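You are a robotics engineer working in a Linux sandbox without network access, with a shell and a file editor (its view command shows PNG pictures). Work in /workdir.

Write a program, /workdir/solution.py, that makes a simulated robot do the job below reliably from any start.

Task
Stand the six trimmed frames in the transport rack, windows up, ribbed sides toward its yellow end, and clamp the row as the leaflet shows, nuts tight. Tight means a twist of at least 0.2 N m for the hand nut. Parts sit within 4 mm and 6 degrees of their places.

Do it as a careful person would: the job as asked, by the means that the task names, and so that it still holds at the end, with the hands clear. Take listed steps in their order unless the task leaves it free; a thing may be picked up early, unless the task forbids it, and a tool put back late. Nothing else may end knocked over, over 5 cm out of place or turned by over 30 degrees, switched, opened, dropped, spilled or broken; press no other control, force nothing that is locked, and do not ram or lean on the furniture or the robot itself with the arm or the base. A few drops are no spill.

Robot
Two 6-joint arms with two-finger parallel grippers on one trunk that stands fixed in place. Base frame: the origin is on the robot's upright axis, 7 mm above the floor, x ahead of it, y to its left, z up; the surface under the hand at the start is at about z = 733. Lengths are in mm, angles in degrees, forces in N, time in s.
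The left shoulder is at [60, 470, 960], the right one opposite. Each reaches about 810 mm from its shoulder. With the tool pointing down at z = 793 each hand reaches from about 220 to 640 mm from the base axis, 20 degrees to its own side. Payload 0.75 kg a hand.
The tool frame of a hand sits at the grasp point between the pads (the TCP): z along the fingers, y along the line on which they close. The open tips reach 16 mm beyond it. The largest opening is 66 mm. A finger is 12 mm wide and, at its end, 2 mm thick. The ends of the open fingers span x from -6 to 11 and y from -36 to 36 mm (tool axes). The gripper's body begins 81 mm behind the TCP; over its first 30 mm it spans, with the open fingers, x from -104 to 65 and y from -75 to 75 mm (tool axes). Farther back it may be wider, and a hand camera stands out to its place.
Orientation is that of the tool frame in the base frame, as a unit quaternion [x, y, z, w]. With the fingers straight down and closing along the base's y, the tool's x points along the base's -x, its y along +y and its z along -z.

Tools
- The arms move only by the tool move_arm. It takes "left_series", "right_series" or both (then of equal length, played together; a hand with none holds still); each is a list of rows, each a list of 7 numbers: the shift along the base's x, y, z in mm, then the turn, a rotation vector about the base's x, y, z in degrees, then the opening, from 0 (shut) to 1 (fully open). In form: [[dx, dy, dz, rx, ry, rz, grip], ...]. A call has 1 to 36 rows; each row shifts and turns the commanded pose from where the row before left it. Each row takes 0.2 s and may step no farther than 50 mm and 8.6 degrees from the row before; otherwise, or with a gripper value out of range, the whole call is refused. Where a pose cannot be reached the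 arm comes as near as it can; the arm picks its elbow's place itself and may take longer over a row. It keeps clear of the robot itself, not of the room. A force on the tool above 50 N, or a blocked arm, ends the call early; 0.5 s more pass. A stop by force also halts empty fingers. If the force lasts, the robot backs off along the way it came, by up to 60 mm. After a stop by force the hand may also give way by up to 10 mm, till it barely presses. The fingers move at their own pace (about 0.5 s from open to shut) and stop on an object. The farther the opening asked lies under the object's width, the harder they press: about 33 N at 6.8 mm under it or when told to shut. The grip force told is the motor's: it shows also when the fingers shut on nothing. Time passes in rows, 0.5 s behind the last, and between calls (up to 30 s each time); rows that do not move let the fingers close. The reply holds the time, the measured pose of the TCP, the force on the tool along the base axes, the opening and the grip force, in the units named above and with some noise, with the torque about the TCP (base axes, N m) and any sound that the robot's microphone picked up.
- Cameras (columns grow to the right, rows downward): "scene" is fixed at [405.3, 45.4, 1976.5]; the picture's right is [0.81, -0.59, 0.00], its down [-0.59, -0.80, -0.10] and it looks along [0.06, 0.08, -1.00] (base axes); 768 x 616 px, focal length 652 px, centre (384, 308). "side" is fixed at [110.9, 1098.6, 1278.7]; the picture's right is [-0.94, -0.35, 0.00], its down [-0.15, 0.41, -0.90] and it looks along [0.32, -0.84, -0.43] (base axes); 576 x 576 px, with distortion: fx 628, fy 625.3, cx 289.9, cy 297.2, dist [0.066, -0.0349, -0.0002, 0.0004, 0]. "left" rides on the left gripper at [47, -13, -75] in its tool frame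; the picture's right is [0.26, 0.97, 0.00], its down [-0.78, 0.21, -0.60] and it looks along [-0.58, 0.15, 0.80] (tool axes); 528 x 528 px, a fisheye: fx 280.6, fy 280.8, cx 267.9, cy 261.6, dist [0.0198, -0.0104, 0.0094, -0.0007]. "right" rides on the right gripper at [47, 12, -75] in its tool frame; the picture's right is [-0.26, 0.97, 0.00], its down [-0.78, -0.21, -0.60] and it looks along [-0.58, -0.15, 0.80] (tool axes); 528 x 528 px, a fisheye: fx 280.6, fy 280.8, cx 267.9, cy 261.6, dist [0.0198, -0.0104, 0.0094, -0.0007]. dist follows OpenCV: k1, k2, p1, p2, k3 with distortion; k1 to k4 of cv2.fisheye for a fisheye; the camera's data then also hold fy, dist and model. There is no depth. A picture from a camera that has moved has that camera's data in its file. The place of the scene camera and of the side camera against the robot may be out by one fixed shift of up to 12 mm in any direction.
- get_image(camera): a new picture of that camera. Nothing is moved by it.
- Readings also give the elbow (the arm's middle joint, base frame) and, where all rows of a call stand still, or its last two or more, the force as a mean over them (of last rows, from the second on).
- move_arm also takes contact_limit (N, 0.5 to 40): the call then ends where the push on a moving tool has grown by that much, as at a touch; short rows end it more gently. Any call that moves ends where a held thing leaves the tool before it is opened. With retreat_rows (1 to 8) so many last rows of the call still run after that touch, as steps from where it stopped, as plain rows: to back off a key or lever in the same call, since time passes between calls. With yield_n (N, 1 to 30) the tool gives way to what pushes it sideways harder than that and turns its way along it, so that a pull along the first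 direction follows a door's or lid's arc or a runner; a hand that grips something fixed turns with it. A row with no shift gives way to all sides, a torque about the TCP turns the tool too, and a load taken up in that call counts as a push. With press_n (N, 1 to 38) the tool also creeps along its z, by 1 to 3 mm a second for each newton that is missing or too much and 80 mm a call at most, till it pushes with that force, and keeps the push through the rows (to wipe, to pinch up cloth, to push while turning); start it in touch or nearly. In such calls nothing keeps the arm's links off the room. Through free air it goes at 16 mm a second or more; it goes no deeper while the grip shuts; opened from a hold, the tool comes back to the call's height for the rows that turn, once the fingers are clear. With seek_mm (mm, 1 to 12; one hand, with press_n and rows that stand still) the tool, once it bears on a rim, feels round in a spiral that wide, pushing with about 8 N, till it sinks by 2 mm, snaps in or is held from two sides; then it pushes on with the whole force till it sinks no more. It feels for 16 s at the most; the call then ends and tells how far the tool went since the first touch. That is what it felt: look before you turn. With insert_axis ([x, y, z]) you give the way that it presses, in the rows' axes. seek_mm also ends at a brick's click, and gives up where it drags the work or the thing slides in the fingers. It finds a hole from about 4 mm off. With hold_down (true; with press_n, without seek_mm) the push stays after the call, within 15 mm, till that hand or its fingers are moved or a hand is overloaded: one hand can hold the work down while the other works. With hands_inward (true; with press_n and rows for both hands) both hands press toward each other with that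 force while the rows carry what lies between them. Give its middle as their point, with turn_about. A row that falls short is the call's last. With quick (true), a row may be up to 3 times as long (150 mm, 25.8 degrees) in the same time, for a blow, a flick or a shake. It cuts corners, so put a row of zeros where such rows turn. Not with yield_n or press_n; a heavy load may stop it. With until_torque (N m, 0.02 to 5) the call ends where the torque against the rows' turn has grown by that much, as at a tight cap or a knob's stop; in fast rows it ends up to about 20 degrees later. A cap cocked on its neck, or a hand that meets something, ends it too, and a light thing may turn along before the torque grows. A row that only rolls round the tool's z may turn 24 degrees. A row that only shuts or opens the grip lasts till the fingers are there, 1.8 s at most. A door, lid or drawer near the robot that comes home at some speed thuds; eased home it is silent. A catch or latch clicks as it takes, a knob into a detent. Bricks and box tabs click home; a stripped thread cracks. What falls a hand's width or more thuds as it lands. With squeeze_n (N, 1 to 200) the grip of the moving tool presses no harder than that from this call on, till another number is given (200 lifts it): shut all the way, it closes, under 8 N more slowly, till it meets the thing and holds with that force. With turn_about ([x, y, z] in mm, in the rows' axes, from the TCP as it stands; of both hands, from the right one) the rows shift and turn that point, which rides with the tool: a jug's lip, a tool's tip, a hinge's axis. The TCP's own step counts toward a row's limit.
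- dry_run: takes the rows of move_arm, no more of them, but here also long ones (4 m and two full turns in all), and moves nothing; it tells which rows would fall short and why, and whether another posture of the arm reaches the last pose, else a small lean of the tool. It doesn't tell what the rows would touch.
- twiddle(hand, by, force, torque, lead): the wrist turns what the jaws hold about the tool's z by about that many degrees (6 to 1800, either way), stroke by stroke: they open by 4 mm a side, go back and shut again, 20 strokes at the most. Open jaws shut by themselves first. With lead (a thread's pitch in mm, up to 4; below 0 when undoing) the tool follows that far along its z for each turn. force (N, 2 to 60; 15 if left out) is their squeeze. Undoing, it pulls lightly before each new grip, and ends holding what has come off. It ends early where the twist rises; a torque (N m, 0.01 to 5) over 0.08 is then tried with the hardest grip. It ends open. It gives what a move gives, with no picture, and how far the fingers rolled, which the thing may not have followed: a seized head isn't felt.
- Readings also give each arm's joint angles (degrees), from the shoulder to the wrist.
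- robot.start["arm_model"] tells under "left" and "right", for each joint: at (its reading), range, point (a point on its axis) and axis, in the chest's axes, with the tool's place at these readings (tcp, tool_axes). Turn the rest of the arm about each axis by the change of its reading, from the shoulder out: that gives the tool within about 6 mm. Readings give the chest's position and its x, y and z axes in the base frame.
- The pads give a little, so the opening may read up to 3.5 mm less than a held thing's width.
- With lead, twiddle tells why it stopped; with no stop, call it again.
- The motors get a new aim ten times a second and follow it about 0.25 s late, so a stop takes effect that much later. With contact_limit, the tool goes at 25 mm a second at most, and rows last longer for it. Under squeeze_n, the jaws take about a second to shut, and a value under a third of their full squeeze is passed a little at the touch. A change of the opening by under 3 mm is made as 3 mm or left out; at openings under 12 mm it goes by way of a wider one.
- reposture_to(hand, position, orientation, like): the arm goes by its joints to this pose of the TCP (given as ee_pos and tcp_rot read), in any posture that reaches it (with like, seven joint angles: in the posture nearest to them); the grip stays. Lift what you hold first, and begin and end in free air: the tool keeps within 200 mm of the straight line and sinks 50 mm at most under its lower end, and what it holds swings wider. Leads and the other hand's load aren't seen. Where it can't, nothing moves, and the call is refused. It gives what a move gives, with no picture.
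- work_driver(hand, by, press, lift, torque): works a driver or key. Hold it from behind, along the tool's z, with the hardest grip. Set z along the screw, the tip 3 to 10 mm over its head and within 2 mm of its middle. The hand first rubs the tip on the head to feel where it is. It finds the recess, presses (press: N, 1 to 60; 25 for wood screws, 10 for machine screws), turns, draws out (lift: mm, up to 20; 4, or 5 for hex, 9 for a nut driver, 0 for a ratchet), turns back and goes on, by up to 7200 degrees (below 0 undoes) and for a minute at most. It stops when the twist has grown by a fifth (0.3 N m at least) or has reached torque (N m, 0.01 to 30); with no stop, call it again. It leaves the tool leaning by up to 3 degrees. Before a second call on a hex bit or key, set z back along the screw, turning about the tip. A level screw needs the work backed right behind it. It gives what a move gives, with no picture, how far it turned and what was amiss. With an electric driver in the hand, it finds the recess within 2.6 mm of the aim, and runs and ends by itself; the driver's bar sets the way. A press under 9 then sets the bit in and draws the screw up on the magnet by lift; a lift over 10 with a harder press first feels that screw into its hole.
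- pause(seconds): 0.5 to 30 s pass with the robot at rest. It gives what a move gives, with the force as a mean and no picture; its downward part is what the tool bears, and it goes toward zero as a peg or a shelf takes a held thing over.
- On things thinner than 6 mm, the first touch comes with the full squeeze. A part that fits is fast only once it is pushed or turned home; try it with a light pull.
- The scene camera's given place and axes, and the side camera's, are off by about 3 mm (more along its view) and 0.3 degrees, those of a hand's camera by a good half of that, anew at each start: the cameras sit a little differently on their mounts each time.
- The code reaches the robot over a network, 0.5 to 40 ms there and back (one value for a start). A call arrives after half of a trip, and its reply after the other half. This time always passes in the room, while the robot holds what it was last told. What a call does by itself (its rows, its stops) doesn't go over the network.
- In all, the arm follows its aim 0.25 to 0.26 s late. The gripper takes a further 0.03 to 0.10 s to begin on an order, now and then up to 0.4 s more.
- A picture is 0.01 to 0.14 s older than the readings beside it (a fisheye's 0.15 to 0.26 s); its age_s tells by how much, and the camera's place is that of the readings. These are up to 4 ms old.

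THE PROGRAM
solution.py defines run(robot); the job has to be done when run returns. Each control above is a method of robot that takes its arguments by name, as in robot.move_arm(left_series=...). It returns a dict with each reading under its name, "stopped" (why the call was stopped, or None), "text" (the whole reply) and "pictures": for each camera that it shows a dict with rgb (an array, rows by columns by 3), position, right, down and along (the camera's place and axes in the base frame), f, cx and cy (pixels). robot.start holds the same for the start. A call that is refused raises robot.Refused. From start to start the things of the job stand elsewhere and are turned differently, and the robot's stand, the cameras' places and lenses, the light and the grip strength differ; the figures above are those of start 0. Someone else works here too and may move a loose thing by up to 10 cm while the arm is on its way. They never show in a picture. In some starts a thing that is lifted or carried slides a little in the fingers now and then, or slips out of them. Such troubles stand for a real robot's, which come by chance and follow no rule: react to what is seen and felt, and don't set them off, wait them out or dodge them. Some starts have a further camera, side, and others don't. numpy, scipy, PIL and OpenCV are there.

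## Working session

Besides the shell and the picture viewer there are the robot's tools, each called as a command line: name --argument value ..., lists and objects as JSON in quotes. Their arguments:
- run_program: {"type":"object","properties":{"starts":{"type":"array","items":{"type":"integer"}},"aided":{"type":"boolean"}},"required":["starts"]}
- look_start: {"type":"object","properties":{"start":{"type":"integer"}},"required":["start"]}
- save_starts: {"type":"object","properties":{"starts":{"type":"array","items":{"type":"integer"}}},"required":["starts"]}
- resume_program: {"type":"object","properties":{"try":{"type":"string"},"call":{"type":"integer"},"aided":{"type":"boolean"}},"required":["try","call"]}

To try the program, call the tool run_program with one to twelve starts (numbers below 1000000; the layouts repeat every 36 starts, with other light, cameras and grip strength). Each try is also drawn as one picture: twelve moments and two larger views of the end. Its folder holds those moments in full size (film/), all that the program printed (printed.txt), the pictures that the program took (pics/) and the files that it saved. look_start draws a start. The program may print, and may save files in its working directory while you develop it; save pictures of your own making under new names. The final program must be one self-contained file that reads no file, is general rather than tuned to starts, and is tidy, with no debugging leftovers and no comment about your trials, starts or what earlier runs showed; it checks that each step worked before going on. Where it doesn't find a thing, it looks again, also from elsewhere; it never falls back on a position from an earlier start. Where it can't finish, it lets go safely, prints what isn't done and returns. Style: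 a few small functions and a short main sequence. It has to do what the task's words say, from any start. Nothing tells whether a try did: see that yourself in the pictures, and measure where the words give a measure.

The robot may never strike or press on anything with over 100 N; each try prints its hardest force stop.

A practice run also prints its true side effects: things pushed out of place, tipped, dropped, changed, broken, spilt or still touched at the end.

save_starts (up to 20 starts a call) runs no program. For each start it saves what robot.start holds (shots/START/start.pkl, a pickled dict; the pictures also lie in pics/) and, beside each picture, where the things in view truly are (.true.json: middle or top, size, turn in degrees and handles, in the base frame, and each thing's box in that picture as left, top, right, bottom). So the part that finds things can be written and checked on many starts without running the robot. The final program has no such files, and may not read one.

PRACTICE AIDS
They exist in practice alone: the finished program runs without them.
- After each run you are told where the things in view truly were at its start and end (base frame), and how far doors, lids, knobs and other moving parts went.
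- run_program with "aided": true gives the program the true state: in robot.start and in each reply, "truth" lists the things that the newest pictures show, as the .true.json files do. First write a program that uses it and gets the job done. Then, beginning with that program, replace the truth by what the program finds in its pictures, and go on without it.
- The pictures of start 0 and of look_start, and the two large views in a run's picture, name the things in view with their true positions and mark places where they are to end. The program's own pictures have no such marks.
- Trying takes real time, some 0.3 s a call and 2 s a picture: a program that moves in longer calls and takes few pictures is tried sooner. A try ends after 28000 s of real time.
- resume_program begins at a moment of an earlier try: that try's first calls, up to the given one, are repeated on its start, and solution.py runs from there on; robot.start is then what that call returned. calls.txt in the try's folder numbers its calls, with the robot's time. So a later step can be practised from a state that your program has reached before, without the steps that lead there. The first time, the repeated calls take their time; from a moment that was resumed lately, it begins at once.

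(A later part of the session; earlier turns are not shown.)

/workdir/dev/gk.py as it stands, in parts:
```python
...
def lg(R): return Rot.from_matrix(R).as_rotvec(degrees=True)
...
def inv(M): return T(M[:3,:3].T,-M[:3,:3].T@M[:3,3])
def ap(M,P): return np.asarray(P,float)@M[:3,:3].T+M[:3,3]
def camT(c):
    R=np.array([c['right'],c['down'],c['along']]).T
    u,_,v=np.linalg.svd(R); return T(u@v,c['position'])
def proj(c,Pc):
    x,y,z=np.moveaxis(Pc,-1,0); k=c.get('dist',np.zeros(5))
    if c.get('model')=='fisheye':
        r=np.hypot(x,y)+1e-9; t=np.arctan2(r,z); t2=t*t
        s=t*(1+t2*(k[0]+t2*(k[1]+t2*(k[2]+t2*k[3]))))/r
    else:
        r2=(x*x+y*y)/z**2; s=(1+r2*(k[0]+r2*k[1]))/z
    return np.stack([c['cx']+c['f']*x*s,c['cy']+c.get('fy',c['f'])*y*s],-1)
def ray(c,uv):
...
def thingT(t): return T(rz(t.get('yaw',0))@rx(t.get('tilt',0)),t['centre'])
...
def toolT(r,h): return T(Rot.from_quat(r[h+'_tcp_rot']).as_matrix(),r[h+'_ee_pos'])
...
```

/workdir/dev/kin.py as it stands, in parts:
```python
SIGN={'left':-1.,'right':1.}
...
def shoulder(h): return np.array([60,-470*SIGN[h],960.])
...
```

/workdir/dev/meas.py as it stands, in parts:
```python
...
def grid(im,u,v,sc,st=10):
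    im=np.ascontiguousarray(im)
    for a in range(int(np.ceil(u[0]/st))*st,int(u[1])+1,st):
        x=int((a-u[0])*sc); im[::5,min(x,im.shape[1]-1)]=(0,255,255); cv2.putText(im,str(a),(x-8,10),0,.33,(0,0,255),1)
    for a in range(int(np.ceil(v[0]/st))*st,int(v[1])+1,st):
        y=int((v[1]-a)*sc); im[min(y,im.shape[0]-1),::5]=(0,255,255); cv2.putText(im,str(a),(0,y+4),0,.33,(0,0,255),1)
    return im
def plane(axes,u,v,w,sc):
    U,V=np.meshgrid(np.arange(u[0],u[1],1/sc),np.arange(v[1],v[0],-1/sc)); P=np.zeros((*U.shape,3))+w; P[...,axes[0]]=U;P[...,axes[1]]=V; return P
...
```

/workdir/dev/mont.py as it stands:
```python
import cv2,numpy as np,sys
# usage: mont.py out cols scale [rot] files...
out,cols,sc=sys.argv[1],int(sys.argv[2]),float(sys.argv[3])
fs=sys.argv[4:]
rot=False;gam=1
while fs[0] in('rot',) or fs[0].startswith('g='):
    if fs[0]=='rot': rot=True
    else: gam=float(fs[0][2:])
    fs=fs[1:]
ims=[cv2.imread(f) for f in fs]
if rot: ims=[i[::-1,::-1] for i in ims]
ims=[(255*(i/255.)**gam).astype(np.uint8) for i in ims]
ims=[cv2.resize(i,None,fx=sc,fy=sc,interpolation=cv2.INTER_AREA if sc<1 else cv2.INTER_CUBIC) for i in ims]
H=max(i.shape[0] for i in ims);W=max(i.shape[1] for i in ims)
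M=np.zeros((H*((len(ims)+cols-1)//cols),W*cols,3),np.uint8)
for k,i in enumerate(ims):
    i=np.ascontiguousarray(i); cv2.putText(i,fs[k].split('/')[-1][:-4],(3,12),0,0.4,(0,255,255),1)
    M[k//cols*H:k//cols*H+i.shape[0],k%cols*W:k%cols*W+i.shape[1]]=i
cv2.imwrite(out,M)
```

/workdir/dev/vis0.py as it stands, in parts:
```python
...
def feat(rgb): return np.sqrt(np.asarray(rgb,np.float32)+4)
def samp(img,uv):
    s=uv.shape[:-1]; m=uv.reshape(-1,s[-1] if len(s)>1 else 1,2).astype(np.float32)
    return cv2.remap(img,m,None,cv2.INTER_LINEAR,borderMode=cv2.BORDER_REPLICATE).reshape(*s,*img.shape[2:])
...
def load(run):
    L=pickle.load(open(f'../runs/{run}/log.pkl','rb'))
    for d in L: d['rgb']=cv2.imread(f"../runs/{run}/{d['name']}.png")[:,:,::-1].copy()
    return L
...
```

```bash
cd /workdir/dev; cat > fing.py <<'E'
from vis0 import *
L=load('007_start9'); own=[d for d in L if 'own' in d['name']]
KP=pickle.load(open('kposes9.pkl','rb'))
d=own[0]; m=inv(toolT(d,'left'))@camT(d['pic']); print(m,[o['left_opening'] for o in own])
from meas import plane,grid
ims=[]
for x0,sl in((11,0),(11,.1),(11,.2)):
  row=[]
  for s in(-1,1):
    acc=[]
    for d in own:
        P=plane((1,2),(-5,50),(-85,22),0,5); P[...,0]=x0+sl*(16-P[...,2]); P[...,1]=s*(P[...,1]+d['left_opening']/2)
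        acc.append(samp(feat(d['rgb']),proj(d['pic'],ap(inv(m),P))))
    a=np.mean([np.minimum(np.hypot(*np.gradient(a.mean(2))),.25) for a in acc],0)*1000
    row.append(grid(np.dstack([a.astype(np.uint8)]*3),(-5,50),(-85,22),5))
  ims+=row
cv2.imwrite('m.png',np.hstack(ims))
E
python3 fing.py; cd ..;  python3 dev/mont.py dev/m2.png 3 1.0 g=0.5 runs/007_start9/p032*.png runs/007_start9/p04{1,0}*.png
```

```text
[[  0.26  -0.78  -0.57  45.89]
 [  0.97   0.2    0.15 -13.94]
 [ -0.    -0.59   0.8  -73.99]
 [  0.     0.     0.     1.  ]] [66.0, 0.0, 10.0, 20.1, 29.9, 40.0, 53.0]
```

View /workdir/dev/m.png

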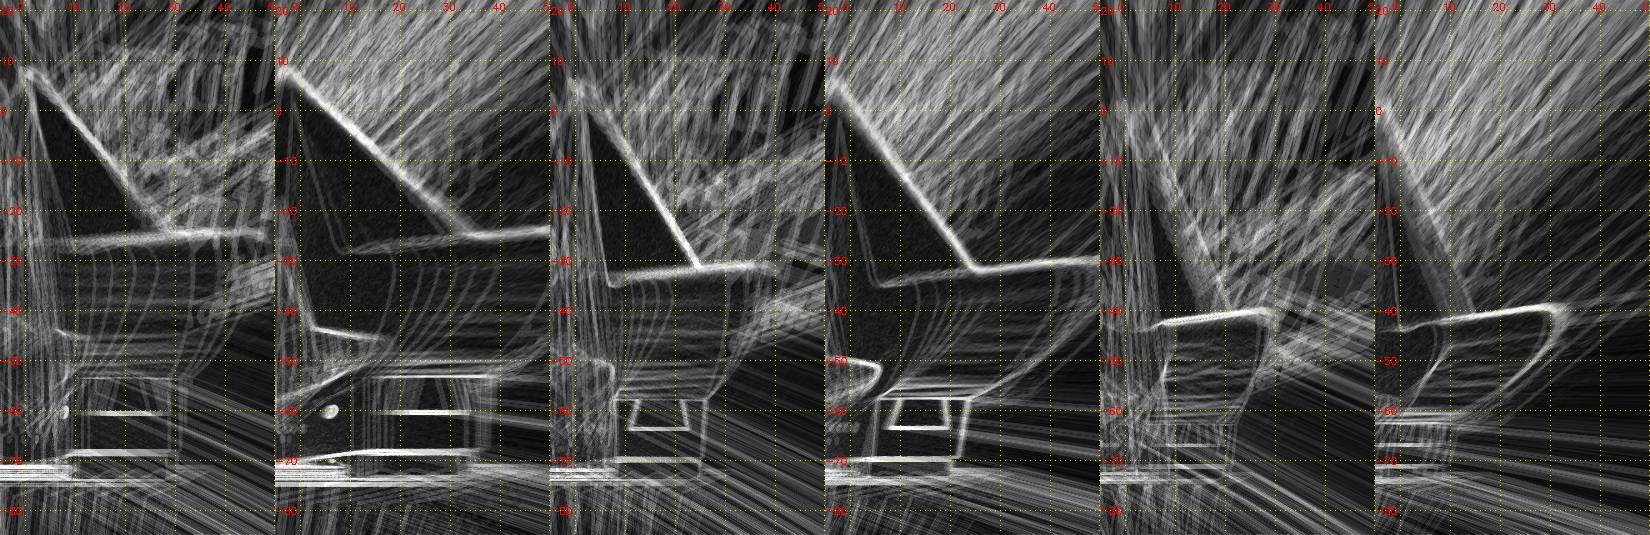

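View /workdir/dev/m2.png

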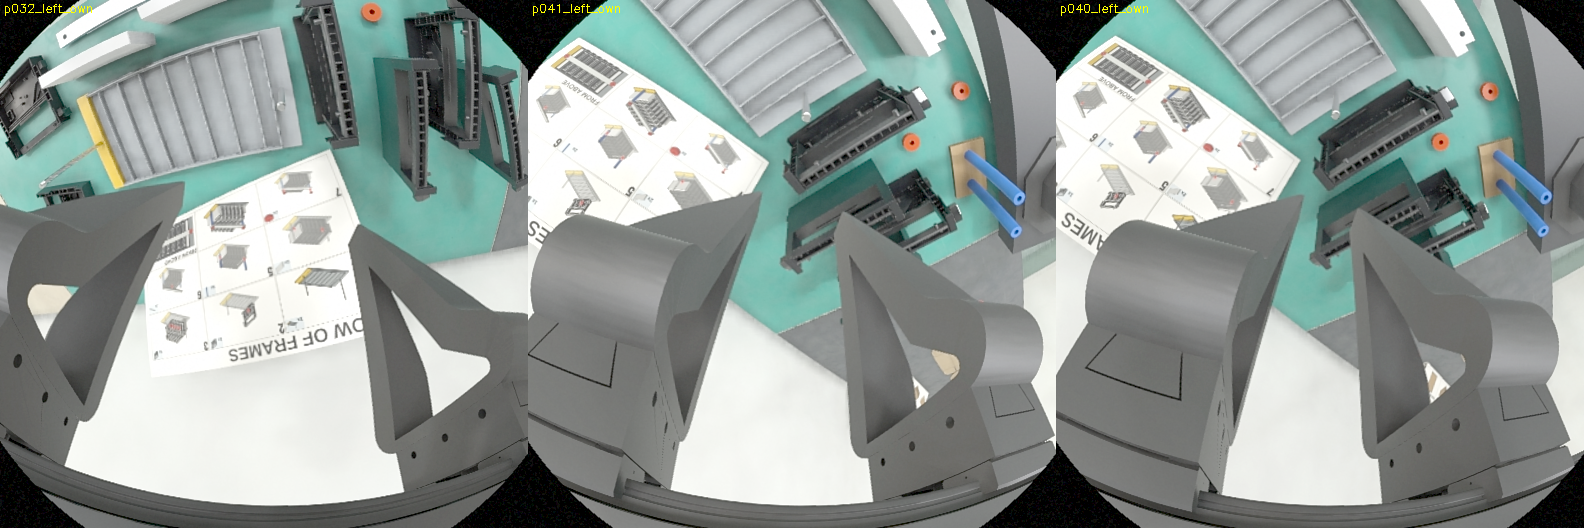

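```bash
cd /workdir/dev; cat > fing2.py <<'E'
from vis0 import *
L=load('007_start9'); own=[d for d in L if 'own' in d['name']]
d=own[0]; m=inv(toolT(d,'left'))@camT(d['pic']); c=d['pic']
pts={'tip':(1,(358,224),(315,212),(304,209)),'tip2':(1,(349,246),(307,234),(297,231)),'round':(1,(378,447),(320,452),(307,453)),'base':(1,(403,490),(343,499),(330,503)),'junc':(1,(490,312),(430,297),(414,292)),
'holetop':(1,(371,265),(321,255),(308,252)),'holebot':(1,(395,441),(339,444),(323,445)),'s1':(1,(413,455),(355,463),(336,463)),'s3':(1,(482,413),(422,424),(399,425)),
'tipm':(-1,(184,181),(233,192),(246,195)),'roundm':(-1,(90,420),(152,440),(172,443))}
for k,(s,*uv) in pts.items():
    f=least_squares(lambda p:(proj(c,ap(inv(m),[[p[0],s*(p[1]+o/2),p[2]] for o in(66,30,20)]))-uv).ravel(),[0,0,-20.]); print(k,f.x,abs(f.fun).max())
for i in range(36):
    th=json.load(open(f'../shots/{i}/pics/000_scene.true.json'))['things']; K=[thingT(t) for t in th if t['name']=='transport rack'][0]
    D=lambda h,p:int(np.linalg.norm((p-shoulder(h))[:2])); s=1 if K[1,0]<0 else -1
    print(i,K[:2,3],int(lg(K[:3,:3])[2]),'studs L',D('left',ap(K,[-168*s,0,0])),D('right',ap(K,[-168*s,0,0])),'R',D('left',ap(K,[168*s,0,0])),D('right',ap(K,[168*s,0,0])),'mid',D('left',K[:3,3]),D('right',K[:3,3]),
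      'fr',[D('left' if t['tilt'] else 'right',t['centre']) for t in th if 'trimmed f' in t['name']],'nut',[D('left',t['centre']) for t in th if 'hand nut' in t['name']],'tube',[D('left',t['centre']) for t in th if 'spacer t' in t['name']])
E
python3 fing2.py
```

```text
tip [ 5.49  0.47 20.35] 0.8224192603328788
tip2 [-4.18  0.58 19.57] 1.2544598895802608
round [-26.44   5.33 -53.41] 2.4309943051906657
base [-24.17   9.45 -67.86] 2.9179686244903564
junc [ 23.63   6.53 -43.14] 2.707268801080204
holetop [ 1.58  0.58 -2.08] 1.0965843872827463
holebot [-20.98   7.92 -53.03] 0.8597871524178231
s1 [-15.     8.   -59.69] 0.7454498521888695
s3 [ 10.13   7.06 -60.1 ] 1.1383492848243009
tipm [ 6.14  1.3  19.14] 0.5350514401588953
roundm [-31.27   9.32 -53.6 ] 1.1501297873910517
0 [503.  78.] -91 studs L 501 844 R 710 579 mid 591 704 fr [461, 403, 419, 485, 363, 619] nut [252, 257] tube [285, 268]
1 [516.  12.] -74 studs L 505 762 R 797 595 mid 646 663 fr [457, 395, 356, 370, 354, 634] nut [267, 364] tube [171, 215]
2 [578. -31.] -91 studs L 618 799 R 844 582 mid 720 679 fr [551, 538, 505, 595, 383, 596] nut [354, 392] tube [314, 332]
3 [537. -63.] 104 studs L 572 717 R 867 572 mid 715 627 fr [521, 521, 502, 411, 274, 598] nut [365, 663] tube [269, 305]
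4 [532. -22.] -103 studs L 606 796 R 786 519 mid 681 650 fr [592, 620, 571, 584, 293, 477] nut [401, 587] tube [405, 407]
5 [512. -42.] -89 studs L 568 748 R 816 521 mid 682 622 fr [573, 517, 481, 475, 263, 543] nut [286, 388] tube [336, 361]
6 [573.  42.] -97 studs L 594 863 R 772 601 mid 668 724 fr [549, 528, 520, 552, 383, 648] nut [366, 457] tube [357, 380]
7 [570. -23.] -99 studs L 628 814 R 817 559 mid 709 678 fr [562, 586, 619, 586, 280, 522] nut [419, 378] tube [348, 362]
8 [585. -24.] -89 studs L 617 807 R 844 594 mid 720 688 fr [615, 595, 567, 585, 401, 617] nut [417, 373] tube [395, 413]
9 [487.  42.] -81 studs L 478 787 R 747 570 mid 604 666 fr [418, 440, 348, 413, 387, 655] nut [247, 298] tube [170, 181]
10 [477. -32.] -83 studs L 519 723 R 799 514 mid 652 604 fr [477, 439, 392, 436, 361, 666] nut [316, 375] tube [203, 243]
11 [ 568. -122.] -76 studs L 634 692 R 933 578 mid 780 615 fr [551, 508, 473, 379, 465, 690] nut [474, 260] tube [306, 366]
12 [555.   1.] -97 studs L 597 820 R 793 563 mid 681 683 fr [575, 615, 529, 573, 377, 603] nut [387, 421] tube [353, 360]
13 [570.   7.] -73 studs L 551 786 R 837 642 mid 688 698 fr [459, 470, 415, 469, 395, 594] nut [191, 397] tube [272, 323]
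14 [532.  12.] -89 studs L 551 801 R 785 569 mid 657 674 fr [555, 539, 527, 470, 387, 710] nut [310, 352] tube [301, 288]
15 [585. -22.] -80 studs L 593 788 R 859 622 mid 719 690 fr [521, 462, 419, 431, 425, 680] nut [410, 254] tube [304, 351]
16 [ 574. -140.] -105 studs L 717 745 R 902 497 mid 797 610 fr [688, 656, 685, 596, 302, 511] nut [483, 536] tube [432, 463]
17 [561.  67.] -97 studs L 572 875 R 745 606 mid 642 734 fr [465, 524, 508, 510, 335, 629] nut [346, 286] tube [241, 261]
18 [483. -93.] -100 studs L 604 707 R 826 444 mid 704 566 fr [619, 547, 550, 630, 277, 516] nut [458, 716] tube [366, 358]
19 [563. -15.] -72 studs L 556 762 R 850 628 mid 698 678 fr [474, 429, 384, 397, 428, 650] nut [195, 370] tube [219, 268]
20 [490. 141.] -86 studs L 448 883 R 664 625 mid 541 747 fr [389, 469, 392, 456, 431, 644] nut [259, 572] tube [225, 208]
21 [569. -18.] -89 studs L 598 800 R 832 585 mid 705 680 fr [568, 596, 537, 657, 329, 537] nut [330, 438] tube [390, 406]
22 [550. -13.] -78 studs L 555 770 R 833 601 mid 688 670 fr [478, 459, 398, 429, 419, 649] nut [360, 293] tube [225, 254]
23 [ 540. -116.] -99 studs L 657 725 R 878 491 mid 757 596 fr [601, 597, 564, 531, 240, 459] nut [562, 473] tube [360, 374]
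24 [ 608. -193.] -83 studs L 724 689 R 1005 579 mid 860 614 fr [650, 566, 558, 481, 395, 580] nut [478, 417] tube [398, 423]
25 [545.  20.] -83 studs L 544 804 R 797 599 mid 661 689 fr [504, 465, 445, 407, 384, 688] nut [292, 214] tube [275, 304]
26 [616.  55.] -98 studs L 630 902 R 788 642 mid 693 764 fr [568, 577, 553, 640, 405, 597] nut [362, 462] tube [390, 396]
27 [489.  10.] -78 studs L 492 755 R 777 561 mid 629 643 fr [471, 432, 411, 453, 420, 712] nut [223, 165] tube [264, 323]
28 [545. -41.] -89 studs L 594 769 R 834 550 mid 704 647 fr [528, 533, 509, 492, 328, 619] nut [365, 403] tube [295, 323]
29 [491.  43.] -100 studs L 529 819 R 715 531 mid 606 670 fr [525, 529, 514, 544, 309, 650] nut [698, 323] tube [360, 331]
30 [540.  69.] -65 studs L 478 803 R 780 673 mid 625 721 fr [431, 411, 389, 421, 401, 667] nut [313, 243] tube [208, 256]
31 [530. -38.] 81 studs L 602 777 R 806 517 mid 692 638 fr [486, 455, 436, 453, 310, 527] nut [292, 640] tube [274, 279]
32 [573. -13.] -81 studs L 580 790 R 843 612 mid 704 687 fr [521, 524, 515, 488, 325, 530] nut [341, 375] tube [334, 347]
33 [589.  53.] -84 studs L 569 858 R 799 652 mid 673 743 fr [542, 510, 547, 517, 393, 600] nut [380, 673] tube [343, 346]
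34 [569.  69.] -83 studs L 541 858 R 776 647 mid 647 741 fr [511, 499, 465, 553, 387, 696] nut [330, 348] tube [300, 313]
35 [507.  42.] -78 studs L 491 793 R 762 591 mid 618 679 fr [465, 438, 428, 396, 397, 665] nut [262, 661] tube [215, 239]
```

```bash
cd /workdir/dev; cat > t.py <<'E'
from vis0 import *
np.set_printoptions(precision=4)
for run in('005_start0','005_start4','007_start9'):
  L=pickle.load(open(f'../runs/{run}/log.pkl','rb'))
  for h in SIGN:
    m=np.array([inv(toolT(d,h))@camT(d['pic']) for d in L if d['cam']==h]); w=np.array([lg(a[:3,:3]) for a in m]); print(run,h,m[:,:3,3].mean(0),m[:,:3,3].std(0),w.mean(0),w.std(0))
print({k:v for k,v in L[5]['pic'].items()}); print(L[0]['pic'])
m={h:[] for h in SIGN}
for i in range(36):
    s=pickle.load(open(f'../shots/{i}/start.pkl','rb'))
    for h in SIGN: a=inv(toolT(s,h))@camT(s['pictures'][h]); m[h].append(np.r_[a[:3,3],lg(a[:3,:3])])
for h in SIGN: print(np.mean(m[h],0),np.std(m[h],0))
print(s['arm_model']['left']); print(s['chest position'],s['chest axes'])
E
python3 t.py; cd ..; python3 dev/mont.py dev/m.png 3 0.8 g=0.6 runs/005_start{0,4,9}/p000_scene*.png shots/{5,2,12}/pics/000_side.png
```

```text
005_start0 left [ 46.1703 -13.8272 -74.8694] [0.1609 0.1591 0.1726] [-31.1869 -23.9524  72.35  ] [0.0575 0.0483 0.0443]
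005_start0 right [ 46.7282  12.9497 -75.0791] [0.1507 0.1703 0.1506] [-25.7075 -33.3359 100.714 ] [0.0612 0.0741 0.0506]
005_start4 left [ 46.1834 -13.8044 -74.8313] [0.1579 0.1875 0.1872] [-31.1794 -23.9418  72.3655] [0.0638 0.0776 0.0445]
005_start4 right [ 46.7469  12.9534 -75.049 ] [0.198  0.1292 0.1936] [-25.7059 -33.3551 100.6913] [0.0676 0.0535 0.0374]
007_start9 left [ 46.1493 -13.7383 -74.7597] [0.1755 0.2126 0.2125] [-31.1678 -24.0082  72.4964] [0.0774 0.0796 0.0497]
007_start9 right [ 46.6975  12.9527 -75.0307] [0.1343 0.1268 0.1062] [-25.6315 -33.4074 100.8311] [0.0914 0.0748 0.0609]
{'position': array([ 529.2, -219.3,  961.5]), 'right': array([0.3524, 0.3831, 0.8538]), 'down': array([ 0.8672, -0.4767, -0.1441]), 'along': array([ 0.3518,  0.7912, -0.5003]), 'f': 280.6, 'cx': 267.9, 'cy': 261.6, 'fy': 280.8, 'dist': array([ 0.0198, -0.0104,  0.0094, -0.0007]), 'model': 'fisheye', 'age_s': 0.206}
{'position': array([ 542. ,   79.5, 1958. ]), 'right': array([-0.137 ,  0.9906,  0.    ]), 'down': array([ 0.9875,  0.1366, -0.0792]), 'along': array([-0.0785, -0.0109, -0.9969]), 'f': 651.2, 'cx': 384.0, 'cy': 308.0, 'age_s': 0.023}
[ 46.1842 -13.8548 -74.8501 -31.1555 -23.9388  72.448 ] [0.1863 0.1442 0.1568 0.0776 0.0727 0.0692]
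[ 46.7432  12.9583 -74.9869 -25.6597 -33.356  100.8058] [0.201  0.1662 0.1936 0.0751 0.0834 0.0681]
{'at': [33.24, 12.79, 0.0, 85.01, -0.08, 82.99, 33.13], 'range': [[-175.0, 175.0], [-104.0, 70.0], [0.0, 0.0], [2.0, 178.0], [-175.0, 175.0], [-105.0, 126.0], [-175.0, 175.0]], 'point': [[60.0, 470.0, -48.0], [60.0, 470.0, 0.0], [60.0, 470.0, 0.0], [164.1, 401.8, 279.4], [329.9, 293.2, 252.2], [412.7, 238.8, 238.6], [411.6, 239.8, 133.9]], 'axis': [[0.0, 0.0, -1.0], [0.5481, 0.8364, 0.0], [0.0, 0.0, 0.0], [0.5481, 0.8364, 0.0], [-0.8286, 0.5431, 0.1358], [0.5483, 0.8363, 0.0014], [0.0108, -0.0087, 0.9999]], 'slides': [False, False, False, False, False, False, False], 'tcp': [410.6, 240.6, 38.9], 'tool_axes': [[-0.9999, 0.0012, 0.01], [0.0013, 1.0, 0.0087], [-0.01, 0.0087, -0.9999]]}
[0.1, 0.2, 960.1] [[1.0, 0.0, 0.0], [0.0, 1.0, 0.0], [0.0, 0.0, 1.0]]
```

View /workdir/dev/m.png

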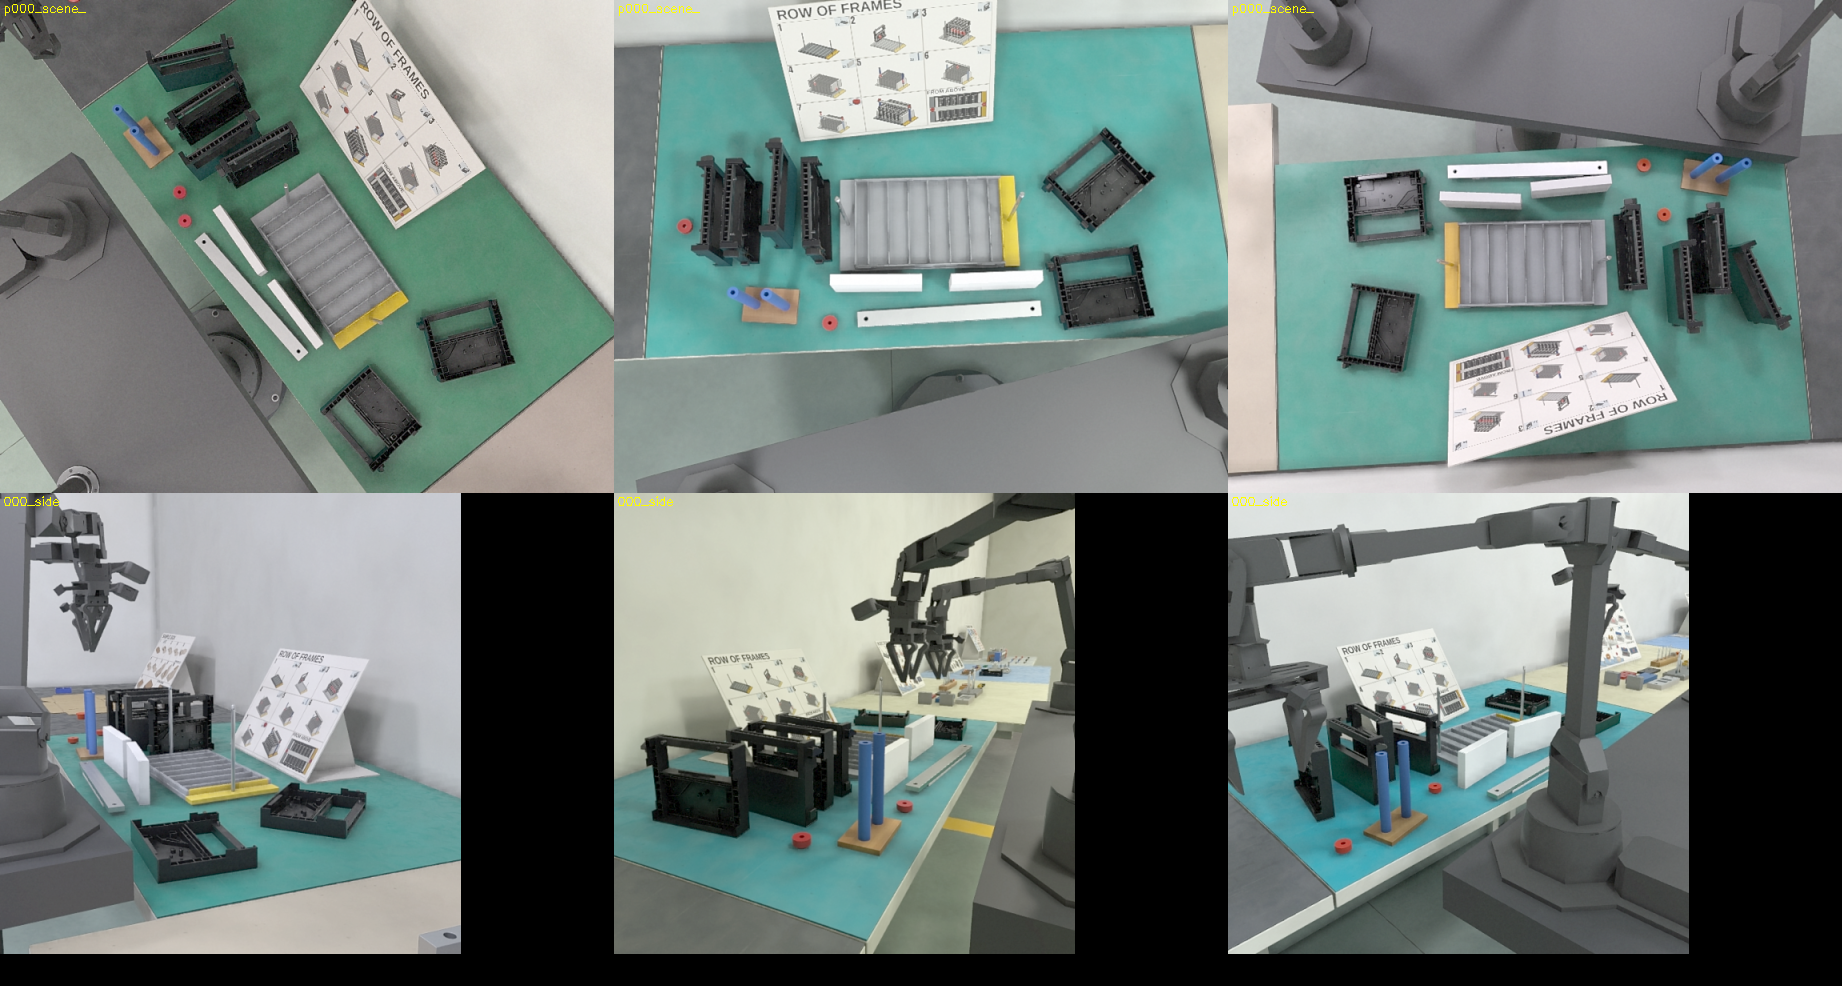

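```bash
cd /workdir/dev; cat > t.py <<'E'
from vis0 import *
for run,px in(('005_start0',[(75,152),(80,265),(256,490)]),('005_start9',[(570,155),(30,66),(300,112)]),('005_start4',[(24,480),(612,328)])):
    c=pickle.load(open(f'../runs/{run}/log.pkl','rb'))[0]['pic']; C=camT(c)
    for z in(833,):
        d=ray(c,np.array(px)/.8)@C[:3,:3].T; print(run,C[:3,3]+d*((z-C[2,3])/d[:,2:]))
E
python3 t.py; cat meas3.py
```

```text
005_start0 [[ 177.82  616.55  833.  ]
 [  45.91  398.62  833.  ]
 [  81.51 -214.78  833.  ]]
005_start9 [[ 174.81  611.53  833.  ]
 [ 138.72 -599.68  833.  ]
 [ 160.25   10.6   833.  ]]
005_start4 [[ 174.97  597.58  833.  ]
 [ 174.83 -507.16  833.  ]]
from meas import *
import sys
scene=pickle.load(open('scene9.pkl','rb'))
def rack(p):
    t,h,ry_,ex,ew,sx,sr,sh,L_,W_=p; z=-95
    return [box('grey',(-L_,ex-ew),pm(W_),(z,z+t)),box('yellow',(ex-ew,L_),pm(W_),(z,z+t)),box('grey',(-ex,ex-ew),pm(ry_),(z+t,z+h)),box('yellow',(ex-ew,ex),pm(ry_-4),(z+t,z+h))]+[cyl('steel',s*sx,0,sr,(z+t,z+sh)) for s in(1,-1)]
def frame(p):
    W,H,zb,zf,yb,wx,y0,y1,zt,zp,zc,cx,lx,ly0,ly1,lz0,lz1,kx,ky0,ky1,kz0,kz1,Ht=p
    return [box('black',pm(W),(-75,-73),(zb,zf)),box('black',pm(W),(-73,y0),(zb,zp)),box('black',pm(wx),(y1,Ht),(zb,zt)),box('black',(lx,-W),(ly0,ly1),(lz0,lz1)),box('black',(kx,-W),(ky0,ky1),(kz0,kz1))]+[b for s in(1,-1) for b in(box('black',sorted((s*wx,s*W)),(y0,61),(zb,zp)),box('black',sorted((s*cx,s*W)),(61,H),(zb,zc)),box('black',sorted((s*(W-2),s*W)),(-73,yb),(zb,zf)),box('black',sorted((s*(W-2),s*W)),(25,40),(zb,zf)))]
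def bar(p): return [box('white',pm(p[0]),pm(p[1]),(p[2],p[3]))]+[cyl('black',s*p[4],0,p[5],(p[3]-.1,p[3]+.02)) for s in(1,-1)]
FM={'transport rack':(rack,[12,25,95,154,4,170,4,190,185,98]),'trimmed frame':(frame,[88,75,-18,18,-58,75,14,61,-1,8,15,77,-102,52,66,-14,8,-96,-60,-42,-14,2,75]),'hold-down bar':(bar,[185,15,0,8,170,4.5]),
'hand nut':(lambda p:[cyl('red',0,0,p[0],(-8,p[1])),cyl('black',0,0,p[2],(p[1]-.1,p[1]+.02))],[15,8,4]),'spacer tube':(lambda p:[cyl('blue',0,0,p[0],(-78,p[1]))],[10,78]),'foam pad':(lambda p:[box('white',pm(p[0]),pm(p[1]),(-45,p[2]))],[10,88,45])}
scene=[((FM[t['name']][0](FM[t['name']][1]) if t['name'] in FM else MODELS[t['name']]),T(p=[1.7,0,0])@thingT(t)@T(p=[7*(t['name']=='trimmed frame'),0,0])) for t in th]
for name in sys.argv[1:]:
    fn,p=FM[name]; p=np.array(p,float); p0=p.copy(); ids=[i for i,t in enumerate(th) if t['name']==name]
    if name=='trimmed frame': ids=[i for i in ids if (th[i]['tilt']==0 and th[i]['centre'][0]<500) or th[i]['centre'][1]>500 or 0<th[i]['centre'][1]<300]
    for R in(5,3,2):
        ob=[]; parts=fn(p); lo=np.array([a[2] for a in parts]); hi=np.array([a[3] for a in parts])
        for i in ids:
            near=sorted(L,key=lambda d:np.linalg.norm(d['C'][:3,3]-scene[i][1][:3,3]))[:30 if len(ids)==1 else 12]
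            for d in near:
                S=samples(scene,d['pic'],d['C'],[i],masks[d['cam']],step=4)
                if len(S['uv'])<10: continue
                off,g=search(d['F'],S,pal,R); S['tg']=S['uv']+S['n']*off[:,None]; S['f']=(S['L']-lo[S['K']])/(hi-lo)[S['K']]; S['br']=np.sign((pal[S['a']]-pal[S['b']]).sum(1)); ob.append((d,ids.index(i),{k:v[g>.7] for k,v in S.items()}))
        n=len(p)
        def pose(x,j): y=x[n+2+3*j:]; M=scene[ids[j]][1]; return T(rz(y[2])@M[:3,:3],M[:3,3]+[y[0],y[1],x[n+1]])
        def res(x):
            parts=fn(p+x[:n]); lo=np.array([a[2] for a in parts]); hi=np.array([a[3] for a in parts]); Ms=[pose(x,j) for j in range(len(ids))]
            return np.concatenate([((proj(d['pic'],ap(inv(d['C'])@Ms[j],lo[S['K']]+S['f']*(hi-lo)[S['K']]))-S['tg'])*S['n']).sum(1)-x[n]*S['br'] for d,j,S in ob]+[x*.2])
        x=np.zeros(n+2+3*len(ids)); r=res(x); J=np.array([(res(e*1e-3)-r)/1e-3 for e in np.eye(len(x))]).T
        for k in range(20): w=1/(1+((r+J@x)/(R/6))**2); x=-np.linalg.solve(J.T*w@J,J.T*w@r)
        p=p+x[:n]
        for j,i in enumerate(ids): scene[i]=(fn(p),pose(x,j))
    print(name,'bias',x[n].round(2),'res',np.median(abs(r+J@x)).round(2),[(scene[i][1]-thingT(th[i]))[:3,3] for i in ids]); print(p0.round(1).tolist()); print(p.round(1).tolist())
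    pickle.dump([scene[i][1] for i in ids],open(f'fit_{name.split()[-1]}.pkl','wb'))
```

```bash
cd /workdir/dev; cp vis0.py vis0.bak; for g in 1.0 1.5; do sed -i "s/^def feat.*/def feat(rgb): return 16*((np.asarray(rgb,np.float32)+4)\/200)**$g/" vis0.py; echo gamma $g; python3 meas3.py 'transport rack' 'trimmed frame' 'hold-down bar' 'hand nut' 'spacer tube' 'foam pad' | cut -c1-250; done; cp vis0.bak vis0.py
```

```text
gamma 1.0
transport rack bias 0.55 res 0.37 [array([ 1.74, -0.67,  4.42])]
[12.0, 25.0, 95.0, 154.0, 4.0, 170.0, 4.0, 190.0, 185.0, 98.0]
[7.7, 19.5, 93.9, 159.6, 11.0, 166.2, 2.9, 184.5, 183.7, 96.7]
trimmed frame bias -0.11 res 0.5 [array([ 8.8 ,  0.81, -0.58]), array([-3.56, -3.34, -0.58]), array([ 2.92, -6.28, -0.58])]
[88.0, 75.0, -18.0, 18.0, -58.0, 75.0, 14.0, 61.0, -1.0, 8.0, 15.0, 77.0, -102.0, 52.0, 66.0, -14.0, 8.0, -96.0, -60.0, -42.0, -14.0, 2.0, 75.0]
[87.2, 74.3, -17.6, 17.4, -56.6, 74.8, 10.9, 60.3, -2.8, 5.6, 14.4, 77.0, -101.4, 53.1, 64.1, -12.5, 12.3, -94.6, -59.8, -45.3, -13.2, 0.9, 74.2]
hold-down bar bias 0.41 res 0.41 [array([ 1.7 , -0.74,  0.85])]
[185.0, 15.0, 0.0, 8.0, 170.0, 4.5]
[184.3, 14.6, 6.1, 6.3, 167.6, 4.9]
hand nut bias 0.37 res 0.37 [array([ 2.73, -1.25,  4.44]), array([ 3.3 , -0.93,  4.44])]
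[15.0, 8.0, 4.0]
[15.0, 3.2, 4.3]
spacer tube bias 0.13 res 0.37 [array([ 2.35,  0.93, -2.47]), array([ 2.45, -1.29, -2.47])]
[10.0, 78.0]
[10.0, 80.3]
foam pad bias 0.23 res 0.22 [array([ 1.7, -0. ,  1.6]), array([ 2.14, -0.5 ,  1.6 ])]
[10.0, 88.0, 45.0]
[9.7, 87.3, 43.2]
gamma 1.5
transport rack bias 0.67 res 0.35 [array([ 1.63, -0.68,  4.34])]
[12.0, 25.0, 95.0, 154.0, 4.0, 170.0, 4.0, 190.0, 185.0, 98.0]
[7.7, 21.0, 92.9, 151.1, 0.2, 166.0, 2.5, 184.2, 183.4, 96.4]
trimmed frame bias 0.02 res 0.5 [array([ 8.69,  1.48, -1.04]), array([-3.27, -3.87, -1.04]), array([ 2.85, -6.39, -1.04])]
[88.0, 75.0, -18.0, 18.0, -58.0, 75.0, 14.0, 61.0, -1.0, 8.0, 15.0, 77.0, -102.0, 52.0, 66.0, -14.0, 8.0, -96.0, -60.0, -42.0, -14.0, 2.0, 75.0]
[87.4, 74.4, -17.1, 18.3, -56.1, 74.5, 13.8, 60.3, -2.4, 6.5, 15.2, 76.9, -101.5, 53.3, 64.5, -11.9, 13.0, -94.8, -60.0, -44.7, -12.6, 1.5, 74.7]
hold-down bar bias 0.41 res 0.39 [array([ 1.63, -0.71,  0.77])]
[185.0, 15.0, 0.0, 8.0, 170.0, 4.5]
[184.1, 14.5, 5.8, 6.3, 167.7, 5.0]
hand nut bias 0.21 res 0.36 [array([ 2.8 , -1.26,  4.19]), array([ 3.2 , -0.98,  4.19])]
[15.0, 8.0, 4.0]
[14.2, 3.5, 4.3]
spacer tube bias 0.08 res 0.35 [array([ 1.32, -0.56, -2.82]), array([ 2.59, -1.29, -2.82])]
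[10.0, 78.0]
[9.9, 80.6]
foam pad bias 0.13 res 0.23 [array([1.7 , 0.02, 1.49]), array([ 2.13, -0.48,  1.49])]
[10.0, 88.0, 45.0]
[9.7, 87.3, 43.3]
```

```bash
cd /workdir; python3 - <<'E'
import cv2,numpy as np
def c(f,x,y,w,h,s): 
    i=cv2.imread('runs/007_start9/'+f)[::-1,::-1][y:y+h,x:x+w]; return cv2.resize(i,None,fx=s,fy=s,interpolation=cv2.INTER_CUBIC)
cv2.imwrite('dev/m.png',np.vstack([np.hstack([c('p003_right_rack.png',40,220,300,270,2.6),c('p001_right_rack.png',40,220,300,270,2.6)]),np.hstack([c('p002_right_rack.png',0,50,520,468,1.5),c('p004_right_rack.png',0,50,520,468,1.5)])]))
E
```

```text
(no output)
```

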